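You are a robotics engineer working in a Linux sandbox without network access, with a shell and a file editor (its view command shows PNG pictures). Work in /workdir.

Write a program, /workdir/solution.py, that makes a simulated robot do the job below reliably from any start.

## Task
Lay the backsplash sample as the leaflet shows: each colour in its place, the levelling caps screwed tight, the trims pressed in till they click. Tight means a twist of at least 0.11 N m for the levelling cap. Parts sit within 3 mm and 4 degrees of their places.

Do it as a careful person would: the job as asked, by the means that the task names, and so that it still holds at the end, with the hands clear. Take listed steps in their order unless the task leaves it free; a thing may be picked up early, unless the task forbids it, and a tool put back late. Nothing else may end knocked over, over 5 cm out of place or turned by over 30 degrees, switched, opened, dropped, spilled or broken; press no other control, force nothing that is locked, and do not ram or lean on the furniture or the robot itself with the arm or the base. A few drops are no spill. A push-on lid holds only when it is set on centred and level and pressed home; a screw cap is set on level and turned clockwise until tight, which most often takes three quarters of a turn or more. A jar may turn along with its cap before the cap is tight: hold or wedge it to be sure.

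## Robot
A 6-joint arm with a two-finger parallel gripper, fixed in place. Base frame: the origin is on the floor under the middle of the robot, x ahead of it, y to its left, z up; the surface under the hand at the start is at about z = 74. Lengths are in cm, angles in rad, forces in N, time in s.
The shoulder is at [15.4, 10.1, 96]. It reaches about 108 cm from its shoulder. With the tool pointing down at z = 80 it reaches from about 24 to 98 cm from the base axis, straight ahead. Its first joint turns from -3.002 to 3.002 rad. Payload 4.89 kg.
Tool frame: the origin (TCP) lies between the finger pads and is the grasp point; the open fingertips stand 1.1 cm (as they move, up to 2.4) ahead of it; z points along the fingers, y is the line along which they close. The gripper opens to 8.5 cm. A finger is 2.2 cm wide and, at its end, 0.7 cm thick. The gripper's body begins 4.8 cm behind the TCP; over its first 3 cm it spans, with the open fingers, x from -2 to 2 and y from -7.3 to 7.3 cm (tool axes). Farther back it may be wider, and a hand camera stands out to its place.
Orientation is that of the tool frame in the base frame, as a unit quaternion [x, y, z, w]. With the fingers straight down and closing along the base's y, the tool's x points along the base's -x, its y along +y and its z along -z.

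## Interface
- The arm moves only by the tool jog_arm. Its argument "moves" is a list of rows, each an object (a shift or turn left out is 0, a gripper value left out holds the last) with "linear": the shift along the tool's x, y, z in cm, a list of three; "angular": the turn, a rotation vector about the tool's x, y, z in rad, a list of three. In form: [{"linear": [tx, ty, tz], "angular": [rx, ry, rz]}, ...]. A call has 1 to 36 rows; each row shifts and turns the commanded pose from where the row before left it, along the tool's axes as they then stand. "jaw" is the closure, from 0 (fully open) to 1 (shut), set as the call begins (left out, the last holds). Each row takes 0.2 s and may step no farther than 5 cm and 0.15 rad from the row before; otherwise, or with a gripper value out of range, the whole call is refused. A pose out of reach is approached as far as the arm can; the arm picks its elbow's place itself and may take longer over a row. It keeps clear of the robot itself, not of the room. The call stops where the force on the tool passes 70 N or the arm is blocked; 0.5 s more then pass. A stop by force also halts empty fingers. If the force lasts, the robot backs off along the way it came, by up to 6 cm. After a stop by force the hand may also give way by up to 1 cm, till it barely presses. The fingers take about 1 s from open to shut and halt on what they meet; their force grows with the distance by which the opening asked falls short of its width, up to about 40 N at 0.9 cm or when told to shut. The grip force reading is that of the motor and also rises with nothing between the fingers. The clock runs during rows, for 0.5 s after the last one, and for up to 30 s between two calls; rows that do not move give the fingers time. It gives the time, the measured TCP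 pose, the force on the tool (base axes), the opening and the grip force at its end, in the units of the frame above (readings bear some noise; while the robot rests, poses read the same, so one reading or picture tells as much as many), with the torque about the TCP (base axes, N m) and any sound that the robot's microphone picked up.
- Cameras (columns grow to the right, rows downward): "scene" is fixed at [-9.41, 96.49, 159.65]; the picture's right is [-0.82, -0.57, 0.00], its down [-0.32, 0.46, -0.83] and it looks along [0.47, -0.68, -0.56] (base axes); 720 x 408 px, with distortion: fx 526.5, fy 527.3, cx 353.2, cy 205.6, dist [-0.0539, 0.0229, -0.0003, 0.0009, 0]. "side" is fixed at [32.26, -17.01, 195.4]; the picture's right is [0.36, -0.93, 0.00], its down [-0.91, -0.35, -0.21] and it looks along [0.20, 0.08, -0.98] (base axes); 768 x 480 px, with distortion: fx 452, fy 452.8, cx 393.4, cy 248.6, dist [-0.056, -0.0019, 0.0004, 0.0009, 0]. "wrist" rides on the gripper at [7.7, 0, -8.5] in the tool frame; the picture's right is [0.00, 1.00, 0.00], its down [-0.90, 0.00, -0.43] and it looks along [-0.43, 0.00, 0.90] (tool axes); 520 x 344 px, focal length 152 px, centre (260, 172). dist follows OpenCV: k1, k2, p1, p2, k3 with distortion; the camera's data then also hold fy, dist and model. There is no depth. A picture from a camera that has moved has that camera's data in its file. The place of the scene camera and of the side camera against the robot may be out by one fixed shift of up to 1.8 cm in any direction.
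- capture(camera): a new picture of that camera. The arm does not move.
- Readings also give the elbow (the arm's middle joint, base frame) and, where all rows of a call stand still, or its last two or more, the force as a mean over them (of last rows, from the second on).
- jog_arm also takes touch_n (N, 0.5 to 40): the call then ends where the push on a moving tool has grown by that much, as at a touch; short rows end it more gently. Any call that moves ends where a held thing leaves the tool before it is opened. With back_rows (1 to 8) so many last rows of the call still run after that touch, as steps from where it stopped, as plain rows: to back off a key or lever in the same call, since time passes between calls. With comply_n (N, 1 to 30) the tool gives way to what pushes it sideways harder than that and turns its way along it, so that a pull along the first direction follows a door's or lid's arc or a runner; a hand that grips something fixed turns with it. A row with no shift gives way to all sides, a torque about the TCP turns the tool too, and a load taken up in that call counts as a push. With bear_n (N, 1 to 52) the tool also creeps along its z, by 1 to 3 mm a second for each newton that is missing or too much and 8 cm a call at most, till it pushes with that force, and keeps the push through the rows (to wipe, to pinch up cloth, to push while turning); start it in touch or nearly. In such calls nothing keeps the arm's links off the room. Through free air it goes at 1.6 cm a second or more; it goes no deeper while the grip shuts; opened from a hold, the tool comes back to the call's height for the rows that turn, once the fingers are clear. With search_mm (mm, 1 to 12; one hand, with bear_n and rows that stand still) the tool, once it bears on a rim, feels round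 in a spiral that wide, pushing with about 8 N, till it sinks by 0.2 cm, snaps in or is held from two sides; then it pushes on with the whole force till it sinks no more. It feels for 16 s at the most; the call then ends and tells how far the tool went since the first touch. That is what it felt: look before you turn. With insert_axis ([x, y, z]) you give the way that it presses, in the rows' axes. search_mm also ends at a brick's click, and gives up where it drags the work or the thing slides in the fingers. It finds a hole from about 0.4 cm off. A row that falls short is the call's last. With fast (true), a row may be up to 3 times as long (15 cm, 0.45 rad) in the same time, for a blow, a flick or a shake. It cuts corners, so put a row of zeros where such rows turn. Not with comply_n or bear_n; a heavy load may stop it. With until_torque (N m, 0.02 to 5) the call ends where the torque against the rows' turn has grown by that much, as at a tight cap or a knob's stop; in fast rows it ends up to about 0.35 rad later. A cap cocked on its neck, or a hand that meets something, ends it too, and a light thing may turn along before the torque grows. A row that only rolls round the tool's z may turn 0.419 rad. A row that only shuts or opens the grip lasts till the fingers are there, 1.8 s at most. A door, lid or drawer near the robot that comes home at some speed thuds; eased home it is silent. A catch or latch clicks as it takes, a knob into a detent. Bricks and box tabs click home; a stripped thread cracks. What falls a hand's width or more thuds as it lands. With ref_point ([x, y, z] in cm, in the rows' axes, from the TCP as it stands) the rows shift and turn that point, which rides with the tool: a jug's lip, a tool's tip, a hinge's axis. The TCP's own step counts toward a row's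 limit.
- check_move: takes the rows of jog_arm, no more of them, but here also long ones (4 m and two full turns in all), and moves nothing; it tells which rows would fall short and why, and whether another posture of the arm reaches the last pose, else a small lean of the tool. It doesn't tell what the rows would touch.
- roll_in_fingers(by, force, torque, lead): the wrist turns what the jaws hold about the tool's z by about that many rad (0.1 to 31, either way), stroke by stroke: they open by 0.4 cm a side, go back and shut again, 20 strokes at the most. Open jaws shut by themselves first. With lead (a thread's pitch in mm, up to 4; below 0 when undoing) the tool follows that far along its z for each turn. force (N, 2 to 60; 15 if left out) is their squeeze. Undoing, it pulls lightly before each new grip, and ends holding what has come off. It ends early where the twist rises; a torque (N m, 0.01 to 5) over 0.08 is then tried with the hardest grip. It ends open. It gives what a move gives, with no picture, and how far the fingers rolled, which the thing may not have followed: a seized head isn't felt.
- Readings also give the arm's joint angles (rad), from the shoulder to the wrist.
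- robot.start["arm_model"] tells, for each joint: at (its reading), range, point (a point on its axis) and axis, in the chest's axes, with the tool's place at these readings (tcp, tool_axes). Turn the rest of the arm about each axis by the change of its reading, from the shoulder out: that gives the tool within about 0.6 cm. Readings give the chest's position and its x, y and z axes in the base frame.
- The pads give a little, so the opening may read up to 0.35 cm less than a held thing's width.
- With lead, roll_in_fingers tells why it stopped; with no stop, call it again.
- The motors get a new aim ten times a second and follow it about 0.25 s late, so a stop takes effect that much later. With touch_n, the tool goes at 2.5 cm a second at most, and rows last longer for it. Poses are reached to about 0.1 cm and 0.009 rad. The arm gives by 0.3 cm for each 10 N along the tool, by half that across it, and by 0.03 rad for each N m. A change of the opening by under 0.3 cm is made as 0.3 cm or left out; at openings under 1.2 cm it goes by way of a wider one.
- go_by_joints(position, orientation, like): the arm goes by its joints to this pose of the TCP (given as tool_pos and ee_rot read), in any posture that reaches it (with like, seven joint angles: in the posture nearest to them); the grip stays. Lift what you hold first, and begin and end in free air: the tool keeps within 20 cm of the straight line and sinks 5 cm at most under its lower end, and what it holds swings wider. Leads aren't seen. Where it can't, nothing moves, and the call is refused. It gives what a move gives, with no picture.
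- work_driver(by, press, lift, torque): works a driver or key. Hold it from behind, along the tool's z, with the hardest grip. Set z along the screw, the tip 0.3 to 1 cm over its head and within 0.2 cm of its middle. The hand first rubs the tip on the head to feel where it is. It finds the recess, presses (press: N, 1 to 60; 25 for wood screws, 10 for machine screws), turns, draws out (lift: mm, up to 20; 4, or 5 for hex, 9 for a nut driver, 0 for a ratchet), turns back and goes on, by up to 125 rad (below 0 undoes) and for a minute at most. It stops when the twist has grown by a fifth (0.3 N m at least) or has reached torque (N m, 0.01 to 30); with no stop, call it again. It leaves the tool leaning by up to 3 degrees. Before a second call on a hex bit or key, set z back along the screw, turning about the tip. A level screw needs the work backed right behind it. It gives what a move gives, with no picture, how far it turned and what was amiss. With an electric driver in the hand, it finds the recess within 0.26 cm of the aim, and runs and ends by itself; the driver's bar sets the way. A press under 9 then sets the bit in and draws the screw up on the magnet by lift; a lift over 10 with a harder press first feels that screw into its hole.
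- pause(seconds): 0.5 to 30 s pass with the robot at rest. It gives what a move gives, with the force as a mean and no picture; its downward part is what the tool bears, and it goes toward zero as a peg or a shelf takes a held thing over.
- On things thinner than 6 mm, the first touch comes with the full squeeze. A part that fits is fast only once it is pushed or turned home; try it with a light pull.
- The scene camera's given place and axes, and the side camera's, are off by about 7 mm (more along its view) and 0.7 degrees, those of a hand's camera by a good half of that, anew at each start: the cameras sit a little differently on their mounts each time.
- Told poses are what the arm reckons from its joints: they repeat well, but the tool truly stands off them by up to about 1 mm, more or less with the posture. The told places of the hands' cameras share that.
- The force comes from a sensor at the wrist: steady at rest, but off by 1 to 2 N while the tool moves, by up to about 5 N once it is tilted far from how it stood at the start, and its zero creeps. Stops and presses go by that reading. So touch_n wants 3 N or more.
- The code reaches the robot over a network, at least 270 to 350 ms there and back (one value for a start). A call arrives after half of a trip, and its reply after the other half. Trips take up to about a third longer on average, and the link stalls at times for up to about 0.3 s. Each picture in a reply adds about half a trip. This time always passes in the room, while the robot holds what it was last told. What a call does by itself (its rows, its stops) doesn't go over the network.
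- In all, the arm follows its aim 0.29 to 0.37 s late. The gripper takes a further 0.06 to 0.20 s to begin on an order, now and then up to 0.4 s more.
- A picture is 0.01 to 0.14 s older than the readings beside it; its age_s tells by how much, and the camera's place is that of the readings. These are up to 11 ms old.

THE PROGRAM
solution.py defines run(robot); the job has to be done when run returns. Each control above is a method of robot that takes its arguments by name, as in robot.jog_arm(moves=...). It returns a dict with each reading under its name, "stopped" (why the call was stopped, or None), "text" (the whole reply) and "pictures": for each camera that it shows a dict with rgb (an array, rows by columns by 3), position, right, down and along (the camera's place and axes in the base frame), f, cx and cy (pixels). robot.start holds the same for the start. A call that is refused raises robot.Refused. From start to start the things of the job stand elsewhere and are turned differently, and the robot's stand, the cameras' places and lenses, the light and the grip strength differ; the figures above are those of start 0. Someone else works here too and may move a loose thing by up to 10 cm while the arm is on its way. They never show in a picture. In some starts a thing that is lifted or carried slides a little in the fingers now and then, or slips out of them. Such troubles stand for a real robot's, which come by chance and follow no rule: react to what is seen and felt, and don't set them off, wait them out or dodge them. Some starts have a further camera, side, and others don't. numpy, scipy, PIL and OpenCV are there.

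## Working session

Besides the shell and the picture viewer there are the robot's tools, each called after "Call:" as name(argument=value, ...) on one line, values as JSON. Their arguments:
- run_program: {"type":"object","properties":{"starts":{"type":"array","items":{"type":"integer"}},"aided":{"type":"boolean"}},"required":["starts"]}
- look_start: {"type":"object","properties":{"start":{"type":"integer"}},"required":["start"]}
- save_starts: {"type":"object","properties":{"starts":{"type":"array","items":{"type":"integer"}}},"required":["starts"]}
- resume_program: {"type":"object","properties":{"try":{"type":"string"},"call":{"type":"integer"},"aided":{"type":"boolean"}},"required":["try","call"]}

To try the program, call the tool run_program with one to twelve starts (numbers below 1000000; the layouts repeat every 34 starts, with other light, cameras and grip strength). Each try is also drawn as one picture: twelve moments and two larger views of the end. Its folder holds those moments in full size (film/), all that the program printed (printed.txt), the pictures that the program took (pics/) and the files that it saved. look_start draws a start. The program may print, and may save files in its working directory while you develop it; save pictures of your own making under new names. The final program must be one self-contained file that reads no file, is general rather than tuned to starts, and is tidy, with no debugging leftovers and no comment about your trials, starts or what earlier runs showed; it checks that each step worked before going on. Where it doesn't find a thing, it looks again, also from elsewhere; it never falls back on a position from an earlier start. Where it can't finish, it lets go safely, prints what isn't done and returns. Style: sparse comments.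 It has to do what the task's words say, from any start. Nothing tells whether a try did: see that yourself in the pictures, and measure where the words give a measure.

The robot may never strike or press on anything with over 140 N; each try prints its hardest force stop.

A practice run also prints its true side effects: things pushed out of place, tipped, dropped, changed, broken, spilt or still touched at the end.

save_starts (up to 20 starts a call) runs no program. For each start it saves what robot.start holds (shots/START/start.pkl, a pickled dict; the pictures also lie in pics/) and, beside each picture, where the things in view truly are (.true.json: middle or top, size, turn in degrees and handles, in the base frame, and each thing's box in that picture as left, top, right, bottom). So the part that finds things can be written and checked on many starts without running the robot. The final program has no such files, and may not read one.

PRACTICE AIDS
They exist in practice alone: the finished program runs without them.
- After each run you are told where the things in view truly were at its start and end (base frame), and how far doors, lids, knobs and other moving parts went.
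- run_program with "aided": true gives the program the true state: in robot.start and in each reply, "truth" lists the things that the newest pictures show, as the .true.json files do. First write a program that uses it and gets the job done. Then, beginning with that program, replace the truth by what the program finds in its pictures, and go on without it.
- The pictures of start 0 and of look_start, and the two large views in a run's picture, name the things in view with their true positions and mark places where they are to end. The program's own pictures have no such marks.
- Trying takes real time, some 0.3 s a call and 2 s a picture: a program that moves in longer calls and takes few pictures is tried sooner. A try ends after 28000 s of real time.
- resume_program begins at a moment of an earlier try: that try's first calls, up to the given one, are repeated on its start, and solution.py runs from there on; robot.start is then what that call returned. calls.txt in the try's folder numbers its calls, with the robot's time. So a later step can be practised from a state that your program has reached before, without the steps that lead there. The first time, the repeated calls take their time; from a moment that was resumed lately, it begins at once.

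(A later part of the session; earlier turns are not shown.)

```bash
cd /workdir && cat src/a_head.py src/b_view.py src/c_arm.py
```

```text
"""Lays the backsplash sample: tiles row by row, then the levelling caps, then the trims.

Lengths are in cm. The board frame has u to the right and v to the back, as seen
from the counter side, and its origin in the middle of the tile field.
"""
from collections import Counter
from copy import copy
from dataclasses import dataclass, replace
from itertools import product

import cv2
import numpy as np
from scipy.ndimage import gaussian_filter1d
from scipy.optimize import least_squares
from scipy.spatial.transform import Rotation

# The leaflet's rows in the order of its steps, each from left to right.
ROWS = ((0, ("white", "amber", "teal")),
        (1, ("teal", "white", "amber")),
        (-1, ("amber", "teal", "white")))
COLOURS = ("white", "amber", "teal")

TABLE_Z = 74.0
BOARD_H, POST_H, POST_R, CROSS_H = 2.0, 2.7, 0.35, 0.7
FACE_U, FACE_V, GROOVE, RIM, FRONT_V = 15.57, 8.07, 1.49, 1.21, -9.48
EDGE_U, BACK_V = FACE_U + GROOVE + RIM, FACE_V + GROOVE + RIM
PITCH_U, PITCH_V = 10.4, 5.4
TILE = np.array([10.0, 5.0, 1.0])
TRIM_W, TRIM_H, LONG, SHORT = 1.4, 2.5, 34.0, 16.0
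CAP_H, CAP_R, FLANGE_R, FLANGE_H = 2.7, 1.25, 1.8, 0.35
LEAFLET = np.array([42.0, 19.5, 26.5])

MAX_OPENING, FINGER_HALF = 8.52, 1.08
UP = np.array([0.0, 0.0, 1.0])


class Failed(Exception):
    """A step did not work out."""


class Hopeless(Failed):
    """Trying the step again will not help."""


def rot(vector):
    return Rotation.from_rotvec(vector).as_matrix()


def rotvec(matrix):
    return Rotation.from_matrix(matrix).as_rotvec()


def heading(angle):
    return np.array([np.cos(angle), np.sin(angle), 0.0])


def bearing(vector):
    return float(np.arctan2(vector[1], vector[0]))


def wrap(angle, period=2 * np.pi):
    return (angle + period / 2) % period - period / 2


def flat(vector):
    return float(np.hypot(vector[0], vector[1]))


def at_height(point, z):
    return np.array([point[0], point[1], z], float)


def upright(yaw):
    """Fingers down, with the hand camera looking towards yaw."""
    return rot(UP * yaw) @ np.diag([-1.0, 1.0, -1.0])


def leaning(yaw, lean, towards):
    """As upright, with the fingers swung out by lean in the direction towards."""
    return rot(lean * heading(towards - np.pi / 2)) @ upright(yaw)


def tip_ahead(opening):
    """How far the fingertips stand ahead of the TCP."""
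    return float(np.interp(opening, [0, 1.7, 3.45, 5.05, 6.85, 8.52], [2.39, 2.41, 2.30, 2.11, 1.70, 1.10]))


@dataclass
class Pose:
    p: np.ndarray
    R: np.ndarray

    def __call__(self, points):
        return np.asarray(points, float) @ self.R.T + self.p

    def __matmul__(self, other):
        return Pose(self(other.p), self.R @ other.R)

    def local(self, points):
        return (np.asarray(points, float) - self.p) @ self.R

    def inverse(self):
        return Pose(-self.R.T @ self.p, self.R.T)

    def nudged(self, step):
        """Shifted and turned in its own axes."""
        return Pose(self(step[:3]), self.R @ rot(step[3:6]))

    def shifted(self, vector):
        return Pose(self.p + vector, self.R)

    @property
    def yaw(self):
        return bearing(self.R[:, 0])


def level_pose(point, yaw):
    return Pose(np.array(point, float), rot(UP * yaw))


# ---------------------------------------------------------------- pictures

def camera_pose(picture):
    axes = np.array([picture["right"], picture["down"], picture["along"]], float).T
    return Pose(np.array(picture["position"], float), Rotation.from_matrix(axes).as_matrix())


def box_corners(low, high):
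    return np.array([[x, y, z] for x in (low[0], high[0]) for y in (low[1], high[1]) for z in (low[2], high[2])])


class HandCamera:
    """The hand camera's mount and white balance, as told and as calibrated."""

    def __init__(self, start):
        chest = np.array(start["chest axes"], float).T
        axes = chest @ np.array(start["arm_model"]["tool_axes"], float).T
        tool = Pose(np.array(start["tool_pos"], float), Rotation.from_matrix(axes).as_matrix())
        self.told_mount = tool.inverse() @ camera_pose(start["pictures"]["wrist"])
        self.correction = np.zeros(6)
        self.gains = np.ones(3, np.float32)


class View:
    def __init__(self, camera, picture, opening):
        self.camera, self.opening = camera, opening
        self.raw = np.asarray(picture["rgb"])
        self.told = camera_pose(picture)
        self.tool = self.told @ camera.told_mount.inverse()
        self.f, self.centre = picture["f"], np.array([picture["cx"], picture["cy"]], float)
        self.refresh()

    def refresh(self):
        self.eye = self.told.nudged(self.camera.correction)
        self.clear = self.beside_gripper()
        rgb = self.raw.astype(np.float32) * self.camera.gains
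        self.rgb = rgb / np.float32(np.median(rgb[:len(rgb) * 3 // 5].mean(2)) + 1)

    def project(self, points, eye=None):
        q = (eye or self.eye).local(points)
        return self.f * q[..., :2] / np.maximum(q[..., 2:], 0.5) + self.centre

    def on_plane(self, pixels, z):
        pixels = np.asarray(pixels, float)
        rays = np.concatenate([(pixels - self.centre) / self.f, np.ones_like(pixels[..., :1])], -1) @ self.eye.R.T
        return self.eye.p + rays * ((z - self.eye.p[2]) / np.minimum(rays[..., 2:], -0.02))

    def beside_gripper(self):
        half, tip = self.opening / 2, tip_ahead(self.opening)
        parts = [box_corners((-3.8, -3.8, -9), (3.8, 3.8, -6.4)), box_corners((-2.2, -1.6, -9), (2.2, 1.6, -4.8))]
        for side in (np.array([1, 1, 1]), np.array([1, -1, 1])):
            parts.append(side * box_corners((-1.1, half, tip - 4), (1.1, half + 1.2, tip)))
            joint = box_corners((-1.9, half, tip - 5.5), (1.9, half + 3.2, tip - 4.2))
            parts.append(side * np.vstack([joint, box_corners((-1.9, 0.5, -9.5), (1.9, 7, -8))]))
        return 1 - self.cover(map(self.tool, parts), 2 if self.camera.correction.any() else 10)

    def cover(self, bodies, margin=0):
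        """A mask of the pixels on convex bodies, each given by its corners."""
        mask = np.zeros(self.raw.shape[:2], np.uint8)
        for corners in bodies:
            outline = np.clip(self.project(corners), -3000, 3000).round().astype(np.int32)
            cv2.fillConvexPoly(mask, cv2.convexHull(outline), 1)
        return cv2.dilate(mask, np.ones((2 * margin + 1,) * 2, np.uint8)) if margin else mask

    def without(self, mask):
        view = copy(self)
        view.clear = self.clear & ~mask
        return view

    def sample(self, pixels, image=None):
        pixels = np.asarray(pixels, np.float32)
        return cv2.remap(self.rgb if image is None else image, pixels[..., 0], pixels[..., 1],
                         cv2.INTER_CUBIC, borderMode=cv2.BORDER_REPLICATE)

    def shows(self, pixels):
        pixels = np.asarray(pixels, np.float32)
        grid = pixels.reshape(len(pixels), -1, 2)
        return cv2.remap(self.clear, grid[..., 0], grid[..., 1], cv2.INTER_NEAREST).reshape(pixels.shape[:-1]) > 0

    def plan(self, frame, half_u, half_v, step, image=None):
        """The picture laid out on the u-v plane of a frame, and where that is valid."""
        u, v = np.meshgrid(np.arange(-half_u, half_u + step / 2, step), np.arange(-half_v, half_v + step / 2, step))
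        points = frame(np.dstack([u, v, 0 * u]))
        pixels = self.project(points)
        return self.sample(pixels, image), self.shows(pixels) & (self.eye.local(points)[..., 2] > 1)


def outline_points(segments, spacing):
    """Points along 3-D segments, with the direction of each."""
    points, directions = [], []
    for a, b in np.asarray(segments, float):
        length = np.linalg.norm(b - a)
        count = max(2, int(length / spacing))
        points.append(a + np.outer((np.arange(count) + 0.5) / count, b - a))
        directions.append(np.tile((b - a) / length, (count, 1)))
    return np.vstack(points), np.vstack(directions)


def find_edges(view, points, directions, image, reach, least):
    """Where image falls most steeply across each model edge, going from its left to its right.

    Returns the mask of edges found, their pixels and their normals.
    """
    pixels = view.project(points)
    along = view.project(points + 0.05 * directions) - pixels
    along /= np.linalg.norm(along, axis=1, keepdims=True) + 1e-9
    normal = np.c_[-along[:, 1], along[:, 0]]
    steps = np.arange(-reach - 1.5, reach + 1.51, 0.25)
    line = pixels[:, None] + steps[None, :, None] * normal[:, None]
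    profile = np.mean([view.sample(line + k * along[:, None], image) for k in (-1.2, 0, 1.2)], axis=0)
    fall = -4 * gaussian_filter1d(profile, 2.0, axis=1, order=1, mode="nearest")
    peak = (fall[:, 1:-1] >= fall[:, :-2]) & (fall[:, 1:-1] > fall[:, 2:]) & (np.abs(steps[1:-1]) <= reach)
    score = peak * fall[:, 1:-1] * np.exp(-0.5 * (steps[1:-1] / reach) ** 2)
    best, rows = score.argmax(1) + 1, np.arange(len(points))
    before, top, after = fall[rows, best - 1], fall[rows, best], fall[rows, best + 1]
    offset = steps[best] + 0.125 * (before - after) / np.minimum(before - 2 * top + after, -1e-9)
    found = pixels + offset[:, None] * normal
    good = peak[rows, best - 1] & (top > least) & view.shows(found - 2 * normal) & view.shows(found + 2 * normal)
    return good, found, normal


def solve(residuals, start, spread, centre=None):
    """Robust least squares with a Gaussian prior of the given spread."""
    centre = np.zeros(len(start)) if centre is None else centre

    def cost(x):
        r = residuals(x) / 0.35
        return np.r_[0.35 * r * np.sqrt(np.log1p(r * r + 1e-12) / (r * r + 1e-12)), (x - centre) / spread]
    return least_squares(cost, start, x_scale=spread, max_nfev=25).x


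# ---------------------------------------------------------------- the board

PORTRAIT_STEP = 0.2


def board_outline(inner=True):
    """The top edges of the board, each with the grey surface on its left."""
    a, b, c, d = FACE_U, FACE_V, FACE_U + GROOVE, FACE_V + GROOVE
    edges = [((c, d), (c, -b)), ((-c, d), (c, d)), ((-c, -b), (-c, d)),
             ((EDGE_U, FRONT_V), (EDGE_U, BACK_V)), ((EDGE_U, BACK_V), (-EDGE_U, BACK_V)),
             ((-EDGE_U, BACK_V), (-EDGE_U, FRONT_V)), ((-EDGE_U, FRONT_V), (EDGE_U, FRONT_V))]
    if inner:
        edges += [((a, -b), (a, b)), ((a, b), (-a, b)), ((-a, b), (-a, -b))]
    return outline_points([[(*p, 0), (*q, 0)] for p, q in edges], 0.8)


def greyness(view):
    """High on the board's grey, low on both the groove's wood and its dark walls."""
    return view.rgb.mean(2) - 1.1 * (view.rgb[..., 0] - view.rgb[..., 2])


def spot_board(view, z, near=None):
    """Matches a drawing of the board against the picture. Returns (score, pose)."""
    step = 0.5
    u, v = np.meshgrid(np.arange(-20, 20.1, step), np.arange(-12.5, 12.6, step))
    drawing = np.full(u.shape, 0.4, np.float32)
    drawing[(abs(u) < EDGE_U) & (v > FRONT_V) & (v < BACK_V)] = 0
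    drawing[(abs(u) < FACE_U + GROOVE) & (v > -FACE_V) & (v < FACE_V + GROOVE)] = 0.9
    drawing[(abs(u) < FACE_U) & (v < FACE_V) & (v > FRONT_V)] = 0
    drawing = cv2.GaussianBlur(drawing, (0, 0), 0.8)
    if near is None:
        middle, half, yaws = view.on_plane(view.centre, z), 70, np.radians(np.arange(0, 360, 4))
    else:
        middle, half, yaws = near.p, 26, near.yaw + np.radians(np.arange(-5, 5.1, 0.5))
    best = (-1.0, None)
    for yaw in yaws:
        frame = level_pose(middle, yaw)
        rgb, valid = view.plan(frame, half, half, step)
        if valid.sum() < drawing.size / 2:
            continue
        warmth = np.log(np.maximum(rgb[..., 0], 0.1) / np.maximum(rgb[..., 2], 0.1))
        usual = np.median(warmth[valid])
        warmth = np.where(valid, np.clip(warmth, usual - 0.35, usual + 0.45), usual).astype(np.float32)
        warmth += np.float32(0.01) * (np.indices(warmth.shape).sum(0) % 2).astype(np.float32)
        _, score, _, corner = cv2.minMaxLoc(cv2.matchTemplate(warmth, drawing, cv2.TM_CCOEFF_NORMED))
        if score > best[0]:
            best = (score, level_pose(frame([corner[0] * step - half + 20, corner[1] * step - half + 12.5, 0]), yaw))
    return best


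def portrait(view, board, margin=0.0):
    """The edges of brightness and warmth on the board, strong and faint ones alike."""
    rgb, valid = view.plan(board.shifted(0.3 * UP), 18.8 + margin, 10.4 + margin, PORTRAIT_STEP)
    layers = cv2.GaussianBlur(np.dstack([rgb.mean(2), 2 * (rgb[..., 0] - rgb[..., 2])]), (0, 0), 1)
    return (np.tanh(20 * np.dstack(np.gradient(layers, axis=(0, 1)))) * valid[..., None]).astype(np.float32)


def follow_board(view, board, former):
    """Matches a former portrait of the board against the picture. Returns (score, pose)."""
    best = (-1.0, None)
    for turn in np.radians(np.arange(-15, 15.1, 0.5)):
        frame = level_pose(board.p, board.yaw + turn)
        match = cv2.matchTemplate(portrait(view, frame, 10), former, cv2.TM_CCORR_NORMED)
        _, score, _, corner = cv2.minMaxLoc(match)
        if score > best[0]:
            best = (score, level_pose(frame([*(np.array(corner) * PORTRAIT_STEP - 10), 0]), frame.yaw))
    return best


def balance_white(view, board):
    rgb, valid = view.plan(board, 14, 7, 0.5)
    grey = np.median(rgb[valid], axis=0)
    view.camera.gains *= (grey.mean() / grey).astype(np.float32)


def fit_board(views, board, calibrate=False):
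    """Moves the board onto its edges, and with calibrate the camera's mount too.

    Returns the board and the share of its edges that agree.
    """
    camera = views[0].camera
    points, directions = board_outline(inner=calibrate)
    x = np.r_[board.p[:2], board.yaw, board.p[2], camera.correction]
    spread = np.array([2, 2, 0.1, 0.1, 0.6, 0.6, 0.8, 0.01, 0.01, 0.01])[:None if calibrate else 3]
    start, fixed = x[:len(spread)], x[len(spread):]
    images = [greyness(view) for view in views]
    guesses = [spot_board(view, board.p[2], board)[1] if calibrate else board for view in views]
    for tolerance in (1.1, 0.7, 0.4, 0.25, 0.2)[0 if calibrate else 2:]:
        matches, in_view = [], 0
        for view, image, guess in zip(views, images, guesses):
            view.eye = view.told.nudged(x[4:])
            reach = max(1.5, tolerance * view.f / np.linalg.norm(view.eye.p - board.p))
            matches.append(find_edges(view, guess(points), directions @ guess.R.T, image, reach, 0.03))
            in_view += view.shows(view.project(board(points))).sum()

        def residuals(values):
            y = np.r_[values, fixed]
            world = level_pose(y[[0, 1, 3]], y[2])(points)
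            return np.concatenate([((view.project(world[good], view.told.nudged(y[4:])) - found[good])
                                    * normal[good]).sum(1) for view, (good, found, normal) in zip(views, matches)])
        x = np.r_[solve(residuals, x[:len(spread)], spread, start), fixed]
        board = level_pose(x[[0, 1, 3]], x[2])
        guesses = [board] * len(views)
    if calibrate:
        camera.correction = x[4:]
        for view in views:
            view.refresh()
    return board, (np.abs(residuals(x[:len(spread)])) < 0.6).sum() / max(in_view, 1)


# ---------------------------------------------------------------- the arm

STILL = {"linear": [0.0, 0.0, 0.0]}
PIVOT = np.array([6.0, 0.0, 0.0])


def radius(point):
    return flat(point - PIVOT)


def azimuth(point):
    return bearing(point - PIVOT)


def natural_yaw(point):
    """The yaw at which the wrist is in the middle of its range."""
    return azimuth(point) - np.arcsin(min(12.7 / radius(point), 1.0))


def tool_yaw(pose):
    """The yaw of a tool pose, counted on from the middle of the wrist's range."""
    m = pose.R @ upright(0).T
    middle = natural_yaw(pose([0, 0, -24]))
    return middle + wrap(np.arctan2(m[1, 0] - m[0, 1], m[0, 0] + m[1, 1]) - middle)


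class Arm:
    """Keeps track of the commanded pose (goal) beside the measured one (pose)."""

    def __init__(self, robot):
        self.robot = robot
        self.camera = HandCamera(robot.start)
        self.clicked = False
        self.read(robot.start)
        self.goal = self.pose

    def read(self, reply):
        self.stopped = reply.get("stopped")
        self.pose = Pose(np.array(reply["tool_pos"], float), Rotation.from_quat(reply["ee_rot"]).as_matrix())
        self.force, self.torque = np.array(reply["contact_force"], float), np.array(reply["ft_torque"], float)
        self.opening = float(reply["opening"])
        self.holds = self.opening > 0.8 and reply["finger_force"] > 8
        self.clicked |= any(word in str(reply.get("heard")) for word in ("snap", "click"))

    def waypoints(self, targets, step, turn):
        poses = [self.goal]
        for target in targets:
            a = poses[-1]
            spin = rot(UP * (tool_yaw(target) - tool_yaw(a)))
            rest = rotvec(target.R @ (spin @ a.R).T)
            angle = abs(tool_yaw(target) - tool_yaw(a)) + np.linalg.norm(rest)
            count = int(np.ceil(max(np.linalg.norm(target.p - a.p) / step, angle / turn, 1e-6)))
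            for k in np.arange(1, count + 1) / count:
                R = rot(k * rest) @ rot(UP * k * (tool_yaw(target) - tool_yaw(a))) @ a.R
                poses.append(Pose(a.p + k * (target.p - a.p), R))
        return poses

    def move(self, *targets, step=4.0, turn=0.14, settle=2, **options):
        """Goes through the poses. Returns why it was stopped, or None."""
        poses = self.waypoints(targets, step, turn)
        poses += [poses[-1]] * settle
        for first in range(0, len(poses) - 1, 36):
            part = poses[first:first + 37]
            rows = [{"linear": a.local(b.p).tolist(), "angular": rotvec(a.R.T @ b.R).tolist()}
                    for a, b in zip(part, part[1:])]
            self.read(self.robot.jog_arm(moves=rows, **options))
            self.goal = part[-1]
            if self.stopped:
                self.goal = self.nearest_on(part)
                return self.stopped
        if settle >= 2 and np.linalg.norm(self.force) < 4:
            self.resync()
        return None

    def nearest_on(self, poses):
        fine = [Pose(a.p + k * (b.p - a.p), a.R @ rot(k * rotvec(a.R.T @ b.R)))
                for a, b in zip(poses, poses[1:]) for k in np.linspace(0, 1, 11)]
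        best = min(fine, key=lambda q: np.linalg.norm(q.p - self.pose.p) + 10 * np.linalg.norm(q.R - self.pose.R))
        return best if np.linalg.norm(best.p - self.pose.p) < 0.6 else self.pose

    def resync(self):
        """Drops whatever lies between goal and pose beyond the arm's own scatter."""
        shift, twist = self.pose.p - self.goal.p, rotvec(self.pose.R @ self.goal.R.T)
        self.goal = Pose(self.pose.p - np.clip(shift, -0.06, 0.06), rot(-np.clip(twist, -0.005, 0.005)) @ self.pose.R)

    def wait(self, rows=3, **options):
        self.read(self.robot.jog_arm(moves=[STILL] * rows, **options))

    def grip(self, opening):
        self.wait(1, jaw=float(np.clip(1 - opening / MAX_OPENING, 0, 1)))

    def roll(self, **options):
        self.read(self.robot.roll_in_fingers(**options))
        self.goal = self.pose

    def look(self):
        return View(self.camera, self.robot.capture(camera="wrist")["pictures"]["wrist"], self.opening)
```

```bash
cd /workdir && cat src/d_parts.py
```

```text
# ---------------------------------------------------------------- the parts

PLAN_STEP = 0.4


@dataclass(eq=False)
class Part:
    """A tile, cap or trim. Its pose is at the middle of its underside, with x along it.

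    A stray is not known to rest flat and has to be looked at from several sides.
    """
    kind: str
    size: np.ndarray
    pose: Pose
    colour: str = ""
    stray: bool = False
    face_down: bool = False
    seen_from: float = 99.0
    sightings: int = 1

    @property
    def name(self):
        return {"tile": self.colour + " tile", "cap": "cap"}.get(self.kind, self.kind + " trim")

    @property
    def is_trim(self):
        return self.kind in ("long", "short")

    @property
    def lying(self):
        return self.is_trim and self.size[1] > self.size[2]

    @property
    def toppled(self):
        return self.kind == "cap" and self.pose.R[2, 2] < 0.55

    @property
    def centre(self):
        return self.pose(UP * self.size[2] / 2)

    def moved(self, pose):
        return replace(self, pose=pose)

    def either_way_up(self):
        return [self, replace(self, face_down=not self.face_down)] if self.kind == "tile" else [self]

    def coincides(self, other):
        offset = self.centre - other.centre
        return self.kind == other.kind and flat(offset) < 1.0 and abs(offset[2]) < 0.6

    def distance(self, points):
        """From the footprint, negative inside it."""
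        q = np.abs(self.pose.local(points)[..., :2])
        if self.kind in ("cap", "post"):
            return np.linalg.norm(q, axis=-1) - self.size[0] / 2
        q = q - self.size[:2] / 2
        return np.linalg.norm(np.maximum(q, 0), axis=-1) + np.minimum(q.max(-1), 0)

    def gap(self, points):
        """From the body. Heights are known better than places, so passing over it counts for more."""
        z = self.pose.local(points)[..., 2]
        over = z - self.size[2]
        return np.maximum.reduce([self.distance(points), np.where(over > 0.1, over + 0.5, -9), -z - 0.5])

    def corners(self):
        """Points that span its outline, in its own axes."""
        if self.kind == "cap":
            ring = np.array([heading(a) for a in np.linspace(0, 2 * np.pi, 24, endpoint=False)])
            return np.vstack([ring * FLANGE_R, ring * FLANGE_R + UP * FLANGE_H, ring * CAP_R + UP * CAP_H])
        return box_corners(self.size * [-0.5, -0.5, 0], self.size * [0.5, 0.5, 1])

    def body(self):
        return self.pose(self.corners())

    def grid(self, share=1.0, z=0.0):
        x, y = np.meshgrid(*(np.linspace(-0.5, 0.5, max(3, int(n / 0.8))) * n * share for n in self.size[:2]))
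        return self.pose(np.c_[x.ravel(), y.ravel(), np.full(x.size, z)])


def sizes_of(kind):
    if kind in ("long", "short"):
        length = LONG if kind == "long" else SHORT
        return [np.array([length, TRIM_W, TRIM_H]), np.array([length, TRIM_H, TRIM_W])]
    return [TILE if kind == "tile" else np.array([2 * FLANGE_R, 2 * FLANGE_R, CAP_H])]


def ramp(value, zero, one):
    return np.clip((value - zero) / (one - zero), 0, 1).astype(np.float32)


def hues(rgb):
    """Redness, yellowness and brightness on a log scale."""
    log = np.log(np.maximum(rgb, 0.03))
    return log[..., 0] - log[..., 1], log[..., 1] - log[..., 2], log[..., 1]


def contrast(view, part):
    """A picture in which the part is higher than what lies round it."""
    r, g, b = np.moveaxis(view.rgb, -1, 0)
    if part.kind == "tile":
        return {"teal": 1.5 * (g - r), "amber": 0.8 * (r - b), "white": 0.4 * (g + b)}[part.colour]
    if part.kind == "cap":
        return 1.2 * (r - g)
    dark = -0.7 * g - 1.2 * np.abs(r - b + 0.05) / (g + 0.1)
    return cv2.morphologyEx(dark, cv2.MORPH_CLOSE, np.ones((3, 3)))


def colour_of(view, part):
    """Glare only ever bleaches a tile, so a little colour outweighs much white."""
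    pixels = view.project(part.grid(0.8, TILE[2]))
    red, yellow, _ = hues(view.sample(pixels[None])[0][view.shows(pixels)])
    teal, amber = (red < -0.22).sum(), (yellow > 0.42).sum()
    return "white" if max(teal, amber) < 0.2 * len(red) else "teal" if teal > amber else "amber"


def silhouette(view, part, top_only=False):
    """Points on the part's outline as this view sees it, their directions and their weights."""
    corners = part.corners()
    inset, rounding = {"cap": (0, 0), "tile": (0.08, 0.08)}.get(part.kind, (0.31, 0.28))
    corners = corners - inset * np.sign(corners - UP * part.size[2] / 2)
    if top_only:
        corners = corners[corners[:, 2] > part.size[2] / 2]
    hull = cv2.convexHull(view.project(part.pose(corners)).astype(np.float32), clockwise=True, returnPoints=False)
    ring = corners[hull.ravel()]
    segments = [(a, b) for a, b in zip(ring, np.roll(ring, -1, 0)) if abs(a[2] - b[2]) < 0.5]
    points, directions = outline_points(segments, 0.25)
    weights = np.where((points[:, 2] > 0.5) | (part.kind == "cap"), 1.0, 0.4)
    outwards = np.cross(points - part.pose.local(view.eye.p), directions)
    return points + rounding * outwards / np.linalg.norm(outwards, axis=1, keepdims=True), directions, weights


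def fit_part(view, part, spread=(1, 1, 0, 0, 0, 0.2), tolerances=(1.2, 0.7, 0.4, 0.25), top_only=False):
    """Moves the part onto its outline, in the directions that have a spread.

    Returns it with the share of its outline that agrees and with the number of ends that do.
    """
    image = contrast(view, part)
    scale = view.f / np.linalg.norm(view.eye.p - part.pose.p)
    # After the pose come the outline's swelling in pixels and a trim's seeming excess of length at each end.
    spread = np.r_[spread, 0.4, 0.4] * [1, 1, 1, 1, 1, part.kind != "cap", 1, part.is_trim]
    free, start = spread > 0, part.pose
    x = np.zeros(8)

    def filled(values):
        x[free] = values
        return x
    for tolerance in tolerances:
        points, directions, weights = silhouette(view, part, top_only)
        end = np.sign(points[:, 0]) * (np.abs(directions[:, 1]) > 0.9)
        stretch = np.outer(end, [1, 0, 0])
        good, found, normal = find_edges(view, part.pose(points + x[7] * stretch), directions @ part.pose.R.T, image,
                                         max(1.5, tolerance * scale), 0.04)
        if good.sum() < 6:
            return part, 0.0, 0

        def residuals(y):
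            return ((view.project(start.nudged(y)(points + y[7] * stretch)) - found) * normal).sum(1) + y[6]
        filled(solve(lambda y: (residuals(filled(y)) * weights)[good], x[free], spread[free]))
        part = part.moved(start.nudged(x))
    agrees = good & (np.abs(residuals(x)) < max(1.0, 0.17 * scale))
    shown = view.shows(view.project(part.pose(points))) | agrees
    ends = sum(agrees[end == side].sum() >= max(1, 0.4 * (end == side).sum()) for side in (-1, 1))
    return part, weights[agrees].sum() / max(weights[shown].sum(), 0.5 * weights.sum()), ends * (abs(x[7]) < 0.5)


def best_fit(view, part):
    """Fits a part as it may rest. Seen from above, a trim's sides mirror the table and may not show."""
    away = (part.pose.p - view.eye.p) / (view.eye.p[2] - part.pose.p[2]) * [1, 1, 0]
    steep = part.is_trim and abs(away @ part.pose.R[:, 1]) < 0.6
    fits = []
    for size, top_only in product(sizes_of(part.kind), (False, True)[:1 + steep]):
        pose = part.pose.shifted(-away * (size[2] * (0.8 if top_only else 0.5) - 1))
        fits.append(fit_part(view, replace(part, size=size, pose=pose), top_only=top_only))
    return max(fits, key=lambda fit: fit[1] + 0.2 * fit[2])


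def blur(image, sigma):
    small = cv2.resize(image, None, fx=0.25, fy=0.25, interpolation=cv2.INTER_AREA)
    return cv2.resize(cv2.GaussianBlur(small, (0, 0), sigma / PLAN_STEP / 4), image.shape[::-1])


class Plan:
    """One view laid out on the table, sorted into wood, tile, cap and trim."""

    def __init__(self, view, board):
        self.frame = level_pose(at_height(board([0, 6, 0]), board.p[2] - BOARD_H + 1), board.yaw)
        half = np.array([70.0, 42.0])
        rgb, self.valid = view.plan(self.frame, *half, PLAN_STEP)
        v, u = np.indices(self.valid.shape)
        away = self.frame(np.dstack([u * PLAN_STEP - half[0], v * PLAN_STEP - half[1], 0 * u])) - view.eye.p
        self.valid &= np.hypot(away[..., 0], away[..., 1]) < -1.7 * away[..., 2]
        self.half = half
        self.view, self.outside = view, np.ones(self.valid.shape, np.float32)
        self.hide(board(box_corners((-EDGE_U, FRONT_V, -BOARD_H), (EDGE_U, BACK_V, 0))))
        red, yellow, bright = hues(rgb)
        self.warm = ramp(red + yellow, 0.04, 0.14) * (red + yellow < 0.7)
        wood = self.valid * self.outside * self.warm
        for _ in range(3):
            usual = ((blur(wood * bright, 4) + 0.03 * blur(wood * bright, 14))
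                     / (blur(wood, 4) + 0.03 * blur(wood, 14) + 1e-6))
            wood = wood * (np.abs(bright - usual) < 0.3)
        bright = bright - usual
        cap = ramp(red, 0.25, 0.45) * ramp(red - 0.6 * yellow, -0.1, 0.05)
        teal, amber = ramp(red, -0.1, -0.3), ramp(yellow, 0.35, 0.6) * (1 - cap)
        white = ramp(bright, 0.12, 0.28) * ramp(red + yellow, 0.2, 0.1)
        dark = ramp(bright, -0.15, -0.35) * ramp(red + yellow, 0.2, 0.08) * (1 - teal)
        self.maps = {"tile": np.maximum.reduce([teal, amber, white]), "cap": cap, "long": dark, "short": dark}

    def hide(self, points):
        """Leaves out the cells behind the hull of the points."""
        eye = self.view.eye.p
        behind = eye + (points - eye) * ((self.frame.p[2] - eye[2]) / np.minimum(points[:, 2:] - eye[2], -0.5))
        cells = (self.frame.local(behind)[:, :2] + self.half) / PLAN_STEP
        cv2.fillConvexPoly(self.outside, cv2.convexHull(cells.round().astype(np.int32)), 0)

    def share(self, layer, points):
        """The mean of a layer under those of the points that are in view; None if few are."""
        cells = ((self.frame.local(points)[None, :, :2] + self.half) / PLAN_STEP).astype(np.float32)
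        seen, values = (cv2.remap(image.astype(np.float32), cells[..., 0], cells[..., 1], cv2.INTER_NEAREST)
                        for image in (self.valid * self.outside, layer))
        return float(values[seen > 0].mean()) if seen.mean() > 0.4 else None

    def lies_on_wood(self, part):
        ring = np.array([[x, side * (part.size[1] / 2 + 2.8), 0] for side in (-1, 1)
                         for x in np.linspace(-0.5, 0.5, 15) * part.size[0]])
        sides = [self.share(self.warm, part.pose(half)) for half in (ring[:15], ring[15:])]
        return part.kind == "cap" or np.mean([0.5 if side is None else side for side in sides]) > 0.4

    def candidates(self, kind):
        """Poses at which a box of this kind's size is filled and stands free, the best first."""
        length, width, turns = {"tile": (10, 5, 18), "cap": (3.2, 3.2, 1), "short": (16, 1.4, 36),
                                "long": (34, 1.4, 72)}[kind]
        filled = self.maps[kind] * self.valid * self.outside
        rows, columns = np.nonzero(filled > 0.5)
        if len(rows) < 20:
            return []
        middle = np.array([columns.max() + columns.min(), rows.max() + rows.min()]) / 2
        side = int(np.hypot(np.ptp(rows), np.ptp(columns))) + 20
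        crowded = np.maximum(filled, 0.7 * ~self.valid).astype(np.float32)
        layers = np.dstack([filled, crowded]).astype(np.float32)
        found = []
        for yaw in np.arange(turns) * np.pi / turns:
            turn = rot(UP * yaw)[:2, :2]
            back = np.c_[turn, middle - turn @ [side / 2, side / 2]]
            turned = cv2.warpAffine(layers, back, (side, side), flags=cv2.INTER_LINEAR | cv2.WARP_INVERSE_MAP)

            def total(layer, x, y):
                box = (int(x / PLAN_STEP / 2) * 2 + 1, int(y / PLAN_STEP / 2) * 2 + 1)
                return cv2.boxFilter(turned[..., layer], -1, box, normalize=False), box[0] * box[1]
            inside, count = total(0, length - 0.8, width)
            (near, few), (long, many) = total(1, length + 1.6, width), total(1, length + 4.0, width)
            ends = (long - near) / (many - few)
            (near, few), (wide, many) = total(1, length, width + 1.2), total(1, length, width + 3.6)
            score = inside / count - 0.9 * ends - 0.5 * (wide - near) / (many - few)
            peaks = (score > 0.55) & (score >= cv2.dilate(score, np.ones((7, 7))))
            for row, column in zip(*np.nonzero(peaks)):
                u, v = back @ [column, row, 1] * PLAN_STEP - self.half
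                found.append((score[row, column] + 0.01 * inside[row, column] / count,
                              level_pose(self.frame([u, v, -1]), self.frame.yaw + yaw)))
        return [pose for _, pose in sorted(found, key=lambda item: -item[0])]


def find_parts(plan):
    """The loose parts on the table that a view shows."""
    view, parts = plan.view, []
    for kind in ("tile", "cap", "long", "short"):
        tried = []
        for pose in plan.candidates(kind):
            if any(other.distance(pose.p) < 0.5 for other in tried + parts):
                continue
            part = Part(kind, sizes_of(kind)[0], pose)
            if kind == "tile":
                part.colour = colour_of(view, part)
            part, agree, ends = best_fit(view, part)
            tried.append(part.moved(pose))
            whole = ends >= {"cap": 0, "tile": 1}.get(kind, 2)
            plain = kind == "tile" and agree > 0.9 and ends == 2
            if (agree > 0.62 and whole and abs(plan.frame.local(part.pose.p)[0]) < 64
                    and (plain or plan.lies_on_wood(part))
                    and all(other.distance(part.pose.p) > 0 for other in parts)):
                part.seen_from = float(np.linalg.norm(view.eye.p - part.pose.p))
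                parts.append(part)
    return parts


def find_leaflet(plans):
    """The middle of the leaflet's lower edge, with y pointing behind it."""
    seen = sum(plan.valid.astype(np.float32) for plan in plans)
    table = (sum(plan.valid * np.maximum(plan.warm, plan.maps["long"]) for plan in plans) + 0.05) / (seen + 0.1)
    x, y = np.meshgrid(np.arange(-26, 26.1, PLAN_STEP), np.arange(-3.2, 8.1, PLAN_STEP))
    drawing = ((np.abs(x) > LEAFLET[0] / 2) | (y < 0)).astype(np.float32)
    frame, half, best = plans[0].frame, plans[0].half, (-1.0, None)
    for yaw in np.radians(np.arange(-20, 20.1, 2)):
        window = Pose(frame([0, 20, -1]), frame.R @ rot(UP * yaw))
        u, v = np.meshgrid(np.arange(-48, 48, PLAN_STEP), np.arange(-16, 20, PLAN_STEP))
        cells = ((frame.local(window(np.dstack([u, v, 0 * u])))[..., :2] + half) / PLAN_STEP).astype(np.float32)
        patch = cv2.remap(table.astype(np.float32), cells[..., 0], cells[..., 1], cv2.INTER_LINEAR, borderValue=0.5)
        _, score, _, (column, row) = cv2.minMaxLoc(cv2.matchTemplate(patch, drawing, cv2.TM_CCOEFF_NORMED))
        if score > best[0]:
            best = (score, Pose(window([u[row, column] + 26, v[row, column] + 3.2, 0]), window.R))
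    return best


# ---------------------------------------------------------------- strays

def evidence(view, part, known):
    """1 where a pixel has the part's colour, -1 where it has not, 0 where nothing can be told."""
    red, yellow, bright = hues(cv2.GaussianBlur(view.rgb, (0, 0), 0.7))
    free = (view.clear > 0) & (view.cover(known, 2) == 0)
    wood = free & (red + yellow > 0.1) & (red + yellow < 0.6)
    bright = bright - np.median(bright[wood if wood.sum() > 500 else view.clear > 0])
    cap = ramp(red, 0.25, 0.45) * ramp(red - 0.6 * yellow, -0.1, 0.05)
    white = ramp(bright, 0.08, 0.26) * ramp(red + yellow, 0.22, 0.12) * ramp(red, -0.2, -0.1)
    dark = np.maximum(ramp(bright, -0.35, -0.6) * ramp(red + yellow, 0.25, 0.12),
                      ramp(bright, 0.1, -0.1) * ramp(red + yellow, 0.0, -0.1)) * ramp(red, -0.3, -0.15)
    like = {"teal": ramp(red, -0.1, -0.3), "amber": ramp(yellow, 0.35, 0.6) * (1 - cap), "white": white,
            "cap": cap}.get(part.colour or part.kind, dark)
    if part.face_down:
        like = ramp(red - 0.5 * yellow, 0.05, 0.11) * ramp(red, 0.5, 0.4) * ramp(yellow, 0.05, 0.12)
    elif part.colour in ("teal", "amber"):
        like = np.maximum(like, 0.5 * ramp(bright, 0.1, 0.3))
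    return np.where(free, 2 * like - 1, np.minimum(2 * like - 1, 0) * view.clear).astype(np.float32)


def stray_spots(view, part, known, z, reach, least=0.08):
    """Unexplained patches of the part's colour, the likeliest first."""
    step, frame = 0.4, level_pose(at_height(part.centre, z), 0)
    image, valid = view.plan(frame, reach, reach, step, evidence(view, part, known))
    mask = cv2.morphologyEx((valid & (image > 0.3)).astype(np.uint8), cv2.MORPH_OPEN, np.ones((2, 2), np.uint8))
    _, _, stats, middles = cv2.connectedComponentsWithStats(cv2.morphologyEx(mask, cv2.MORPH_CLOSE, np.ones((5, 5))))
    full, spots = part.size[0] * part.size[1:].max(), []
    for area, middle in zip(stats[1:, cv2.CC_STAT_AREA] * step ** 2, middles[1:] * step - reach):
        if least * full < area < 3 * full:
            spots.append((min(area / full, 0.6) / (1 + (flat(middle) / 10) ** 2), frame([*middle, 0])))
    return [point for _, point in sorted(spots, key=lambda spot: -spot[0])]


def fit_stray(views, part, known, point, ground):
    """Breeds poses above the ground until the part's outline fills a patch of its colour in all views.

    Returns the part and by how much its outline is better filled than the margin round it.
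    """
    random = np.random.default_rng(0)
    images = [evidence(view, part, known) for view in views]
    weights = [(view.eye.local(point)[2] / view.f) ** 2 for view in views]
    corners = part.corners() - UP * part.size[2] / 2
    if part.kind != "cap":
        corners -= np.sign(corners) * (0.2 if part.is_trim else 0.1)

    def scored(pose):
        above = (pose(corners)[:, 2] - ground(pose(corners))).min()
        pose = pose.shifted(UP * max(0.0, -above))
        area = sum(weight * image[view.cover([pose(corners)]) > 0].sum()
                   for view, image, weight in zip(views, images, weights))
        return area * (1 - 0.03 * np.clip(above - 0.6, 0, 1)), pose

    def guess():
        roll = random.normal(0, 0.3 if part.kind == "tile" else 2)
        R = rot(UP * random.uniform(0, 2 * np.pi)) @ rot([0, random.normal(0, 0.08), 0]) @ rot([roll, 0, 0])
        return Pose(point + random.normal(0, 1, 3) + R[:, 0] * random.normal(0, part.size[0] / 6), R)
    swing = 2 / np.array([part.size[1:].max(), part.size[0], part.size[0]])
    spread = np.r_[max(1, part.size[0] / 10), 1, 1, swing]
    best = [scored(guess()) for _ in range(1200)]
    for scale, kept in zip(np.geomspace(0.9, 0.06, 30), np.geomspace(40, 5, 30).astype(int)):
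        best = sorted(best, key=lambda item: -item[0])[:kept]
        steps = random.normal(0, scale, (200, 6)) * spread * (random.random((200, 6)) < 0.6)
        best += [scored(best[k % kept][1].nudged(step)) for k, step in enumerate(steps)]
    pose = max(best, key=lambda item: item[0])[1]

    def filled(masks):
        values = np.concatenate([image[mask > 0] for image, mask in zip(images, masks)])
        return (values > 0).sum() / max((values != 0).sum(), 0.4 * len(values), 1)
    inside, near, far = (np.array([view.cover([pose(corners)], margin) for view in views]) for margin in (0, 3, 7))
    distinct = filled(inside) - filled(far - near)
    quarters = {"cap": (0,), "tile": (0, 2)}.get(part.kind, range(4))
    turns = max(quarters, key=lambda k: (pose.R @ rot([k * np.pi / 2, 0, 0]))[2, 2])
    R, size = pose.R @ rot([turns * np.pi / 2, 0, 0]), part.size[[0, 2, 1]] if turns % 2 else part.size
    # Blur swells the patch, which makes the part seem a little nearer than it is.
    return replace(part, size=size, pose=Pose(pose.p - 0.15 * UP - R[:, 2] * size[2] / 2, R), stray=True), distinct
```

```bash
cd /workdir && cat src/e_room.py
```

```text
# ---------------------------------------------------------------- room to move

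SHOULDER_Z, ARM_LENGTH = 96.0, 80.3
FINGER_POINTS = 40
LEAFLET_SLOPE = np.tan(np.radians(30))
END_GRIP, DEEP_GRIP, HIGH_GRIP = -6.5, 0.3, 1.65
POSTS = ((-1, 1), (1, 1), (-1, -1), (1, -1))


def wrist_joints(pose):
    """The places of the wrist's last two bends, and how far the arm is stretched to them."""
    wrist, z = pose([0, 0, -24.2]), pose.R[:, 2]
    yaw = natural_yaw(wrist)
    link = (z @ heading(yaw)) * UP - z[2] * heading(yaw)
    bend = wrist - 10 * link / np.linalg.norm(link)
    stretch = np.hypot((bend - PIVOT) @ heading(yaw), bend[2] - SHOULDER_Z)
    return np.array([wrist, bend, bend - 12.7 * heading(yaw + np.pi / 2)]), stretch


def reachable(pose, lift=0.0):
    turn = tool_yaw(pose) - natural_yaw(pose([0, 0, -24.2]))
    stretch = max(wrist_joints(pose.shifted(z * UP))[1] for z in {0, lift})
    return stretch < ARM_LENGTH and radius(pose.p) > 21 and abs(turn) < 2.85


def hand_balls(pose, opening):
    """Centres and radii of balls that outline the hand; the first are points on the fingers."""
    half, tip = opening / 2, tip_ahead(opening)
    balls = [(x, side * (half + out), tip - up, 0) for side in (-1, 1) for x in (-1.1, -0.55, 0, 0.55, 1.1)
             for out, up in ((0, 0), (0.6, 0), (1.33, 0.75), (1.33, 2.2))]
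    balls += [ball for side in (-1, 1) for ball in ((0, side * (half + 1.4), tip - 5.4, 2), (0, side * 5.2, -6.8, 2.2))]
    balls = np.array(balls + [(7.7, 0, -9.5, 2.8), (0, 0, -9, 4.2), (0, 0, -16, 4.5)])
    return np.vstack([pose(balls[:, :3]), wrist_joints(pose)[0]]), np.r_[balls[:, 3], 6, 6, 6]


class Room:
    """What stands on the table: the board with its spacers, the leaflet and the parts."""

    def __init__(self, board):
        self.board, self.table_z = board, board.p[2] - BOARD_H
        self.slab = Part("board", np.array([2 * EDGE_U, BACK_V - FRONT_V, BOARD_H]),
                         self.place(0, (BACK_V + FRONT_V) / 2, -BOARD_H))
        self.spacers = [Part(kind, np.array(size), self.place(u * PITCH_U / 2, v * PITCH_V / 2)) for u, v in POSTS
                        for kind, size in (("post", (2 * POST_R, 2 * POST_R, POST_H)),
                                           ("arm", (2, 0.35, CROSS_H)), ("arm", (0.35, 2, CROSS_H)))]
        self.leaflet = None
        self.loose, self.laid = [], []

    def place(self, u, v, z=0.0, turn=0.0):
        return self.board @ level_pose([u, v, z], turn)

    def move_board(self, board):
        change, self.board = board @ self.board.inverse(), board
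        for part in [self.slab] + self.spacers + self.laid + [part for part in self.loose if self.is_raised(part)]:
            part.pose = change @ part.pose

    def is_raised(self, part):
        return part.pose.p[2] > self.table_z + 1

    def leaflet_corners(self):
        width, depth, height = LEAFLET
        return self.leaflet([[x, y, z] for x in (-width / 2 - 0.5, width / 2 + 0.5)
                             for y, z in ((0, 0), (depth, 0), (height * LEAFLET_SLOPE, height))])

    def lookalikes(self, part):
        """The corners of the known things that could be taken for the part."""
        alike = [other for other in self.laid + self.loose if (other.colour, other.is_trim) == (part.colour, part.is_trim)]
        bodies = [other.body() for other in alike + self.spacers * (part.colour == "white")]
        return bodies if self.leaflet is None else bodies + [self.leaflet_corners()]

    def from_leaflet(self, points):
        if self.leaflet is None:
            return np.full(len(points), 99.0)
        x, y, z = self.leaflet.local(points).T
        return np.maximum.reduce([np.abs(x) - LEAFLET[0] / 2, (z * LEAFLET_SLOPE - y) * 0.87,
                                  y - LEAFLET[1], z - LEAFLET[2]]) - 0.5

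    def from_things(self, points, skip=None):
        middle = points.mean(0)
        reach = np.linalg.norm(points - middle, axis=1).max() + 5
        gaps = [part.gap(points) for part in self.loose + self.laid + self.spacers + [self.slab]
                if part is not skip and flat(part.pose.p - middle) < reach + part.size[0]]
        return np.min(gaps + [self.from_leaflet(points)], axis=0)

    def ground(self, points):
        """The height of the table, or nearly that of the board or a laid tile, under each point."""
        beds = [self.slab] + [part for part in self.laid if part.kind == "tile"]
        return np.max([np.where(bed.distance(points) < -0.3, bed.pose.p[2] + bed.size[2] - 0.2, self.table_z)
                       for bed in beds], axis=0)

    def clearance(self, pose, opening, skip=None):
        centres, radii = hand_balls(pose, opening)
        over = centres[:, 2] - self.table_z
        return (np.minimum(self.from_things(centres, skip), np.where(over > 0.1, over + 0.5, over - 0.1)) - radii).min()

    def settled(self, part):
        """Levels a stray that has a flat bed to itself: the table, the board or the tiles."""
        for z in () if part.toppled else self.table_z + np.array([0, BOARD_H, BOARD_H + TILE[2]]):
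            level = part.moved(level_pose(at_height(part.centre, z), part.pose.yaw))
            free = self.from_things(level.grid(0.9, 0.3), part).min() > 0.1
            if free and abs(level.centre[2] - part.centre[2]) < 0.8:
                if z == self.table_z:
                    return replace(level, stray=part.face_down, seen_from=99.0)
                if self.from_things(level.grid(0.5, -0.3), part).max() < 0.3:
                    return level
        return part

    def missing(self):
        """One sample of each sort of part of which too few are accounted for."""
        sorts = [("tile", colour, 3) for colour in COLOURS] + [("cap", "", 4), ("short", "", 2), ("long", "", 1)]
        return [sample for kind, colour, count in sorts
                if sum((part.kind, part.colour) == (kind, colour) for part in self.loose + self.laid) < count
                for sample in Part(kind, sizes_of(kind)[0], self.board, colour, stray=True).either_way_up()]

    def on_table(self, point):
        u, v, _ = self.board.local(point)
        return abs(u) < 50 and -22 < v < 32

    def free_spot(self, part, room=4.0):
        """A place in easy reach with room all round the part, turned as it is."""
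        spots = [self.board([u, v, -BOARD_H]) for u in range(-48, 49, 3) for v in range(-21, 19, 3)]
        outline = part.grid(z=0.3) - part.pose.p

        def cost(p):
            return flat(p - part.pose.p) - 30 * min(self.from_things(outline + p, part).min(), room)
        return min((p for p in spots if 40 < radius(p) < 84), key=cost)

    def note(self, plan):
        """Updates the loose parts from a view. Returns those that it shows."""
        if self.leaflet is not None:
            plan.hide(self.leaflet_corners())
        shown = []
        for new in find_parts(plan):
            if any(np.median(old.distance(new.grid())) < 0.3 for old in self.loose
                   if (old.kind, new.kind) == ("long", "short") or old.stray):
                continue
            old = next((old for old in self.loose if old.kind == new.kind and old not in shown and not old.stray
                        and flat(old.pose.p - new.pose.p) < 2.0), None)
            if old is None:
                self.loose.append(new)
            else:
                old.sightings += 1
                if new.colour != "white":
                    old.colour = new.colour
                if new.seen_from < max(1.1 * old.seen_from, 32) or flat(old.pose.p - new.pose.p) > 1:
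                    old.pose, old.size, old.seen_from = new.pose, new.size, new.seen_from
            shown.append(old or new)
        for old in [old for old in self.loose if old not in shown and not old.stray and not self.is_raised(old)]:
            near = np.linalg.norm(old.pose.p - plan.view.eye.p) < 36
            bare = near and (plan.share(plan.warm, old.grid(0.5)) or 0) > 0.85
            if bare or any(np.median(new.distance(old.grid(0.5))) < 0.2 for new in shown):
                self.loose.remove(old)
        return shown


# ---------------------------------------------------------------- grasps

@dataclass
class Grasp:
    pose: Pose
    opening: float
    lean: float
    clearance: float
    cost: float


def grip_width(part):
    if part.kind == "cap":
        return 2 * FLANGE_R if part.pose.R[2, 2] < -0.6 else 2 * CAP_R
    return part.size[1]


def squared(pose, part):
    """A part's pose in the tool frame, once the fingers have centred it and squared it to their pads."""
    y, z = np.array([0, np.copysign(1, pose.R[1, 1]), 0]), pose.R[:, 2] * [1, 0, 1]
    z /= np.linalg.norm(z)
    return Pose(pose(UP * part.size[2] / 2) * [1, 0, 1] - z * part.size[2] / 2, np.array([np.cross(y, z), y, z]).T)


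def plan_grasp(room, part, offsets=None, yaws=None, tip_height=None):
    """The best way to take a part that rests flat, or None where it is out of reach."""
    tip_height = tip_height or {"tile": 0.4, "cap": 0.9}.get(part.kind, DEEP_GRIP)
    if offsets is None:
        offsets = {"tile": (0, -1.2, 1.2, -2.4, 2.4), "cap": (0,), "long": (0, -2, 2)}.get(part.kind, (0, 1.5, -2, -4))
    if yaws is None:
        yaws = part.pose.yaw + np.arange(0, 2 * np.pi, np.pi / 8 if part.kind == "cap" else np.pi)
    out, width, grasps = azimuth(part.pose.p), grip_width(part), []
    for lean in (0,) if part.kind == "tile" else (0, 0.1, 0.2, 0.3, 0.4):
        for yaw in yaws:
            roll = abs(lean * np.sin(yaw - out))
            if roll > (0.08 if part.kind == "cap" else 0.21):
                continue
            R = leaning(yaw, lean, out)
            for offset in offsets:
                tips = part.pose.p + offset * heading(yaw) + UP * (tip_height + roll * width / 2 + 1.1 * lean)
                pose = Pose(tips - R[:, 2] * tip_ahead(width), R)
                if not reachable(pose, 6):
                    continue
                for spare in (3.0, 2.0, 1.3, 0.8)[not part.is_trim:]:
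                    clearance = room.clearance(pose, width + spare, part)
                    cost = (0.25 * abs(offset - offsets[0]) + 0.25 / spare + 0.1 * abs(wrap(yaw - out)) + 8 * lean
                            - 4 * min(clearance, 0.2) - min(clearance, 1.0 if part.kind == "cap" else 0.6))
                    grasps.append(Grasp(pose, width + spare, lean, clearance, cost))
        if any(grasp.clearance > 0.2 for grasp in grasps):
            break
    return min(grasps, key=lambda grasp: grasp.cost, default=None)


def stray_holds(part):
    """Ways to hold a stray: the tool's axes, the point between the fingertips and how good a hold that is."""
    axis, all_round = part.pose.R[:, 2], np.arange(12) * np.pi / 6
    if part.toppled:
        on_head = grip_width(part) > 2 * CAP_R
        ways = [(yaw, lean, lean + 1.0) for yaw in (all_round if on_head else [bearing(-axis)]) for lean in (0.4, 0.2, 0)]
        ways += [(bearing(axis), lean, 0.3 - lean) for lean in (-0.9, -0.7) if not on_head]
        for (yaw, lean, swing), depth in product(ways, (0.9, 0.6, 0.3)):
            R = leaning(yaw, lean, yaw)
            yield R, part.pose(UP * (0.4 if on_head else 2.1)) + depth * R[:, 2], depth + 2 * swing
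        for turn in () if on_head else (-np.pi / 2, np.pi / 2):
            yield upright(bearing(axis) + turn), part.centre - 0.7 * UP, 1.9
        return
    swing = np.cross(UP, axis) / np.sinc(np.arccos(min(axis[2], 1)) / np.pi)
    yaws = all_round if part.kind == "cap" else bearing(rot(-swing) @ part.pose.R[:, 0]) + np.array([0, np.pi])
    offsets = [0] if part.kind == "cap" else np.linspace(-1, 1, 7) * min(0.39 * part.size[0], 6.5)
    depths = {"tile": (0.5, 0.7, 1.0, 1.5), "cap": (1.0, 1.7)}.get(part.kind, (0.6, 1.0, 1.6, 2.2))
    for share, yaw in product((1, 0.5, 0) if axis[2] < 0.98 else (1, 0), yaws):
        R = rot(share * swing) @ upright(yaw)
        skew = abs(R[:, 1] @ axis) * grip_width(part) / 2 + 0.5 * abs(R[:, 0] @ axis)
        for offset, depth in product(offsets, depths):
            tips = part.pose([offset, 0, part.size[2]]) + depth * R[:, 2]
            yield R, tips, min(depth, 1.6) + min(depth, 0.7) - skew - 0.08 * abs(offset)


def plan_rescue(room, part):
    """The best way to take a stray, or None where it is out of reach."""
    width, best = grip_width(part), None
    widest = TRIM_H if part.is_trim else width
    for R, tips, worth in stray_holds(part):
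        pose = Pose(tips - R[:, 2] * tip_ahead(width), R)
        if not reachable(pose, 6):
            continue
        clearance = room.clearance(pose, width, part)
        for spare in (0.6, 1.2, 2.0, 2.8):
            clearance = min(clearance, room.clearance(pose, widest + spare, part))
            cost = (0.6 / spare - worth - 5 * min(clearance, 0.2) - min(clearance, 0.7)
                    + 0.1 * abs(tool_yaw(pose) - azimuth(tips)))
            if best is None or cost < best.cost:
                best = Grasp(pose, widest + spare, 0.0, clearance, cost)
            if clearance < 0:
                break
    return best


def plan_turn(room, tile):
    """A leaning grasp from which a tile on the table can be swung past upright, or None."""
    grasps, opening = [], TILE[1] + 2
    for yaw in tile.pose.yaw + np.array([0, np.pi]):
        R = leaning(yaw, 0.62, yaw)
        pose = Pose(tile.pose.p + 0.82 * UP - R[:, 2] * tip_ahead(TILE[1]), R)
        clearance = room.clearance(pose, opening, tile)
        if abs(tile.pose.p[2] - room.table_z) < 0.01 and reachable(pose, 6) and clearance > 0.1:
            grasps.append(Grasp(pose, opening, 0.62, clearance, abs(tool_yaw(pose) - azimuth(pose.p))))
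    return min(grasps, key=lambda grasp: grasp.cost, default=None)


def plan_drag(room, part):
    """How to slide a part by a fingertip on its top to where it can be gripped: (tool pose, shift)."""
    outline, options, raised = part.grid(z=0.3), [], room.is_raised(part)
    tightest = min(room.from_things(outline, part).min() - 0.1, 0.6)
    for angle in room.board.yaw + np.arange(24) * np.pi / 12:
        squeeze = 0.0
        for length in np.arange(1, 30, 1.5):
            shift = length * heading(angle)
            squeeze = max(squeeze, tightest - room.from_things(outline + shift, part).min())
            if squeeze > 2.5 or room.slab.gap(outline + shift).min() < min(tightest, 0.2):
                break
            end = part.pose.p + shift
            if length > 2 and radius(end) < 87 and (room.on_table(end) or radius(end) < radius(part.pose.p)):
                options.append((length + 25 * squeeze, shift))
    others, room.loose = room.loose, [other for other in room.loose if other is not part]
    try:
        for _, shift in sorted(options, key=lambda option: option[0])[:12 if raised else None]:
            grasp = (plan_rescue if part.stray else plan_grasp)(room, part.moved(part.pose.shifted(shift)))
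            if grasp and grasp.clearance > 0.45 and not grasp.lean:
                break
        else:
            return None
    finally:
        room.loose = others
    top, out, best = part.pose(UP * part.size[2]), azimuth(part.pose.p), (0.0, None)
    for lean, turn in product((0, 0.25, 0.4, 0.55, 0.7, 0.8), (0, 1.57, -1.57, 2.3, -2.3, -2.8)):
        R = leaning(out + turn, lean, out)
        corners = box_corners((-1.08, -0.6, tip_ahead(0)), (1.08, 0.6, tip_ahead(0))) @ R.T
        pose = Pose(top - corners[corners[:, 2] < corners[:, 2].min() + 0.1].mean(0), R)
        if reachable(pose, 6):
            gap = min(room.clearance(pose.shifted(k * shift), 0, part) for k in (0, 0.33, 0.67, 1))
            best = max(best, (min(gap, 1.5) - lean - 0.05 * abs(turn) + 2, pose), key=lambda item: item[0])
    return best[1] and (best[1], shift)
```

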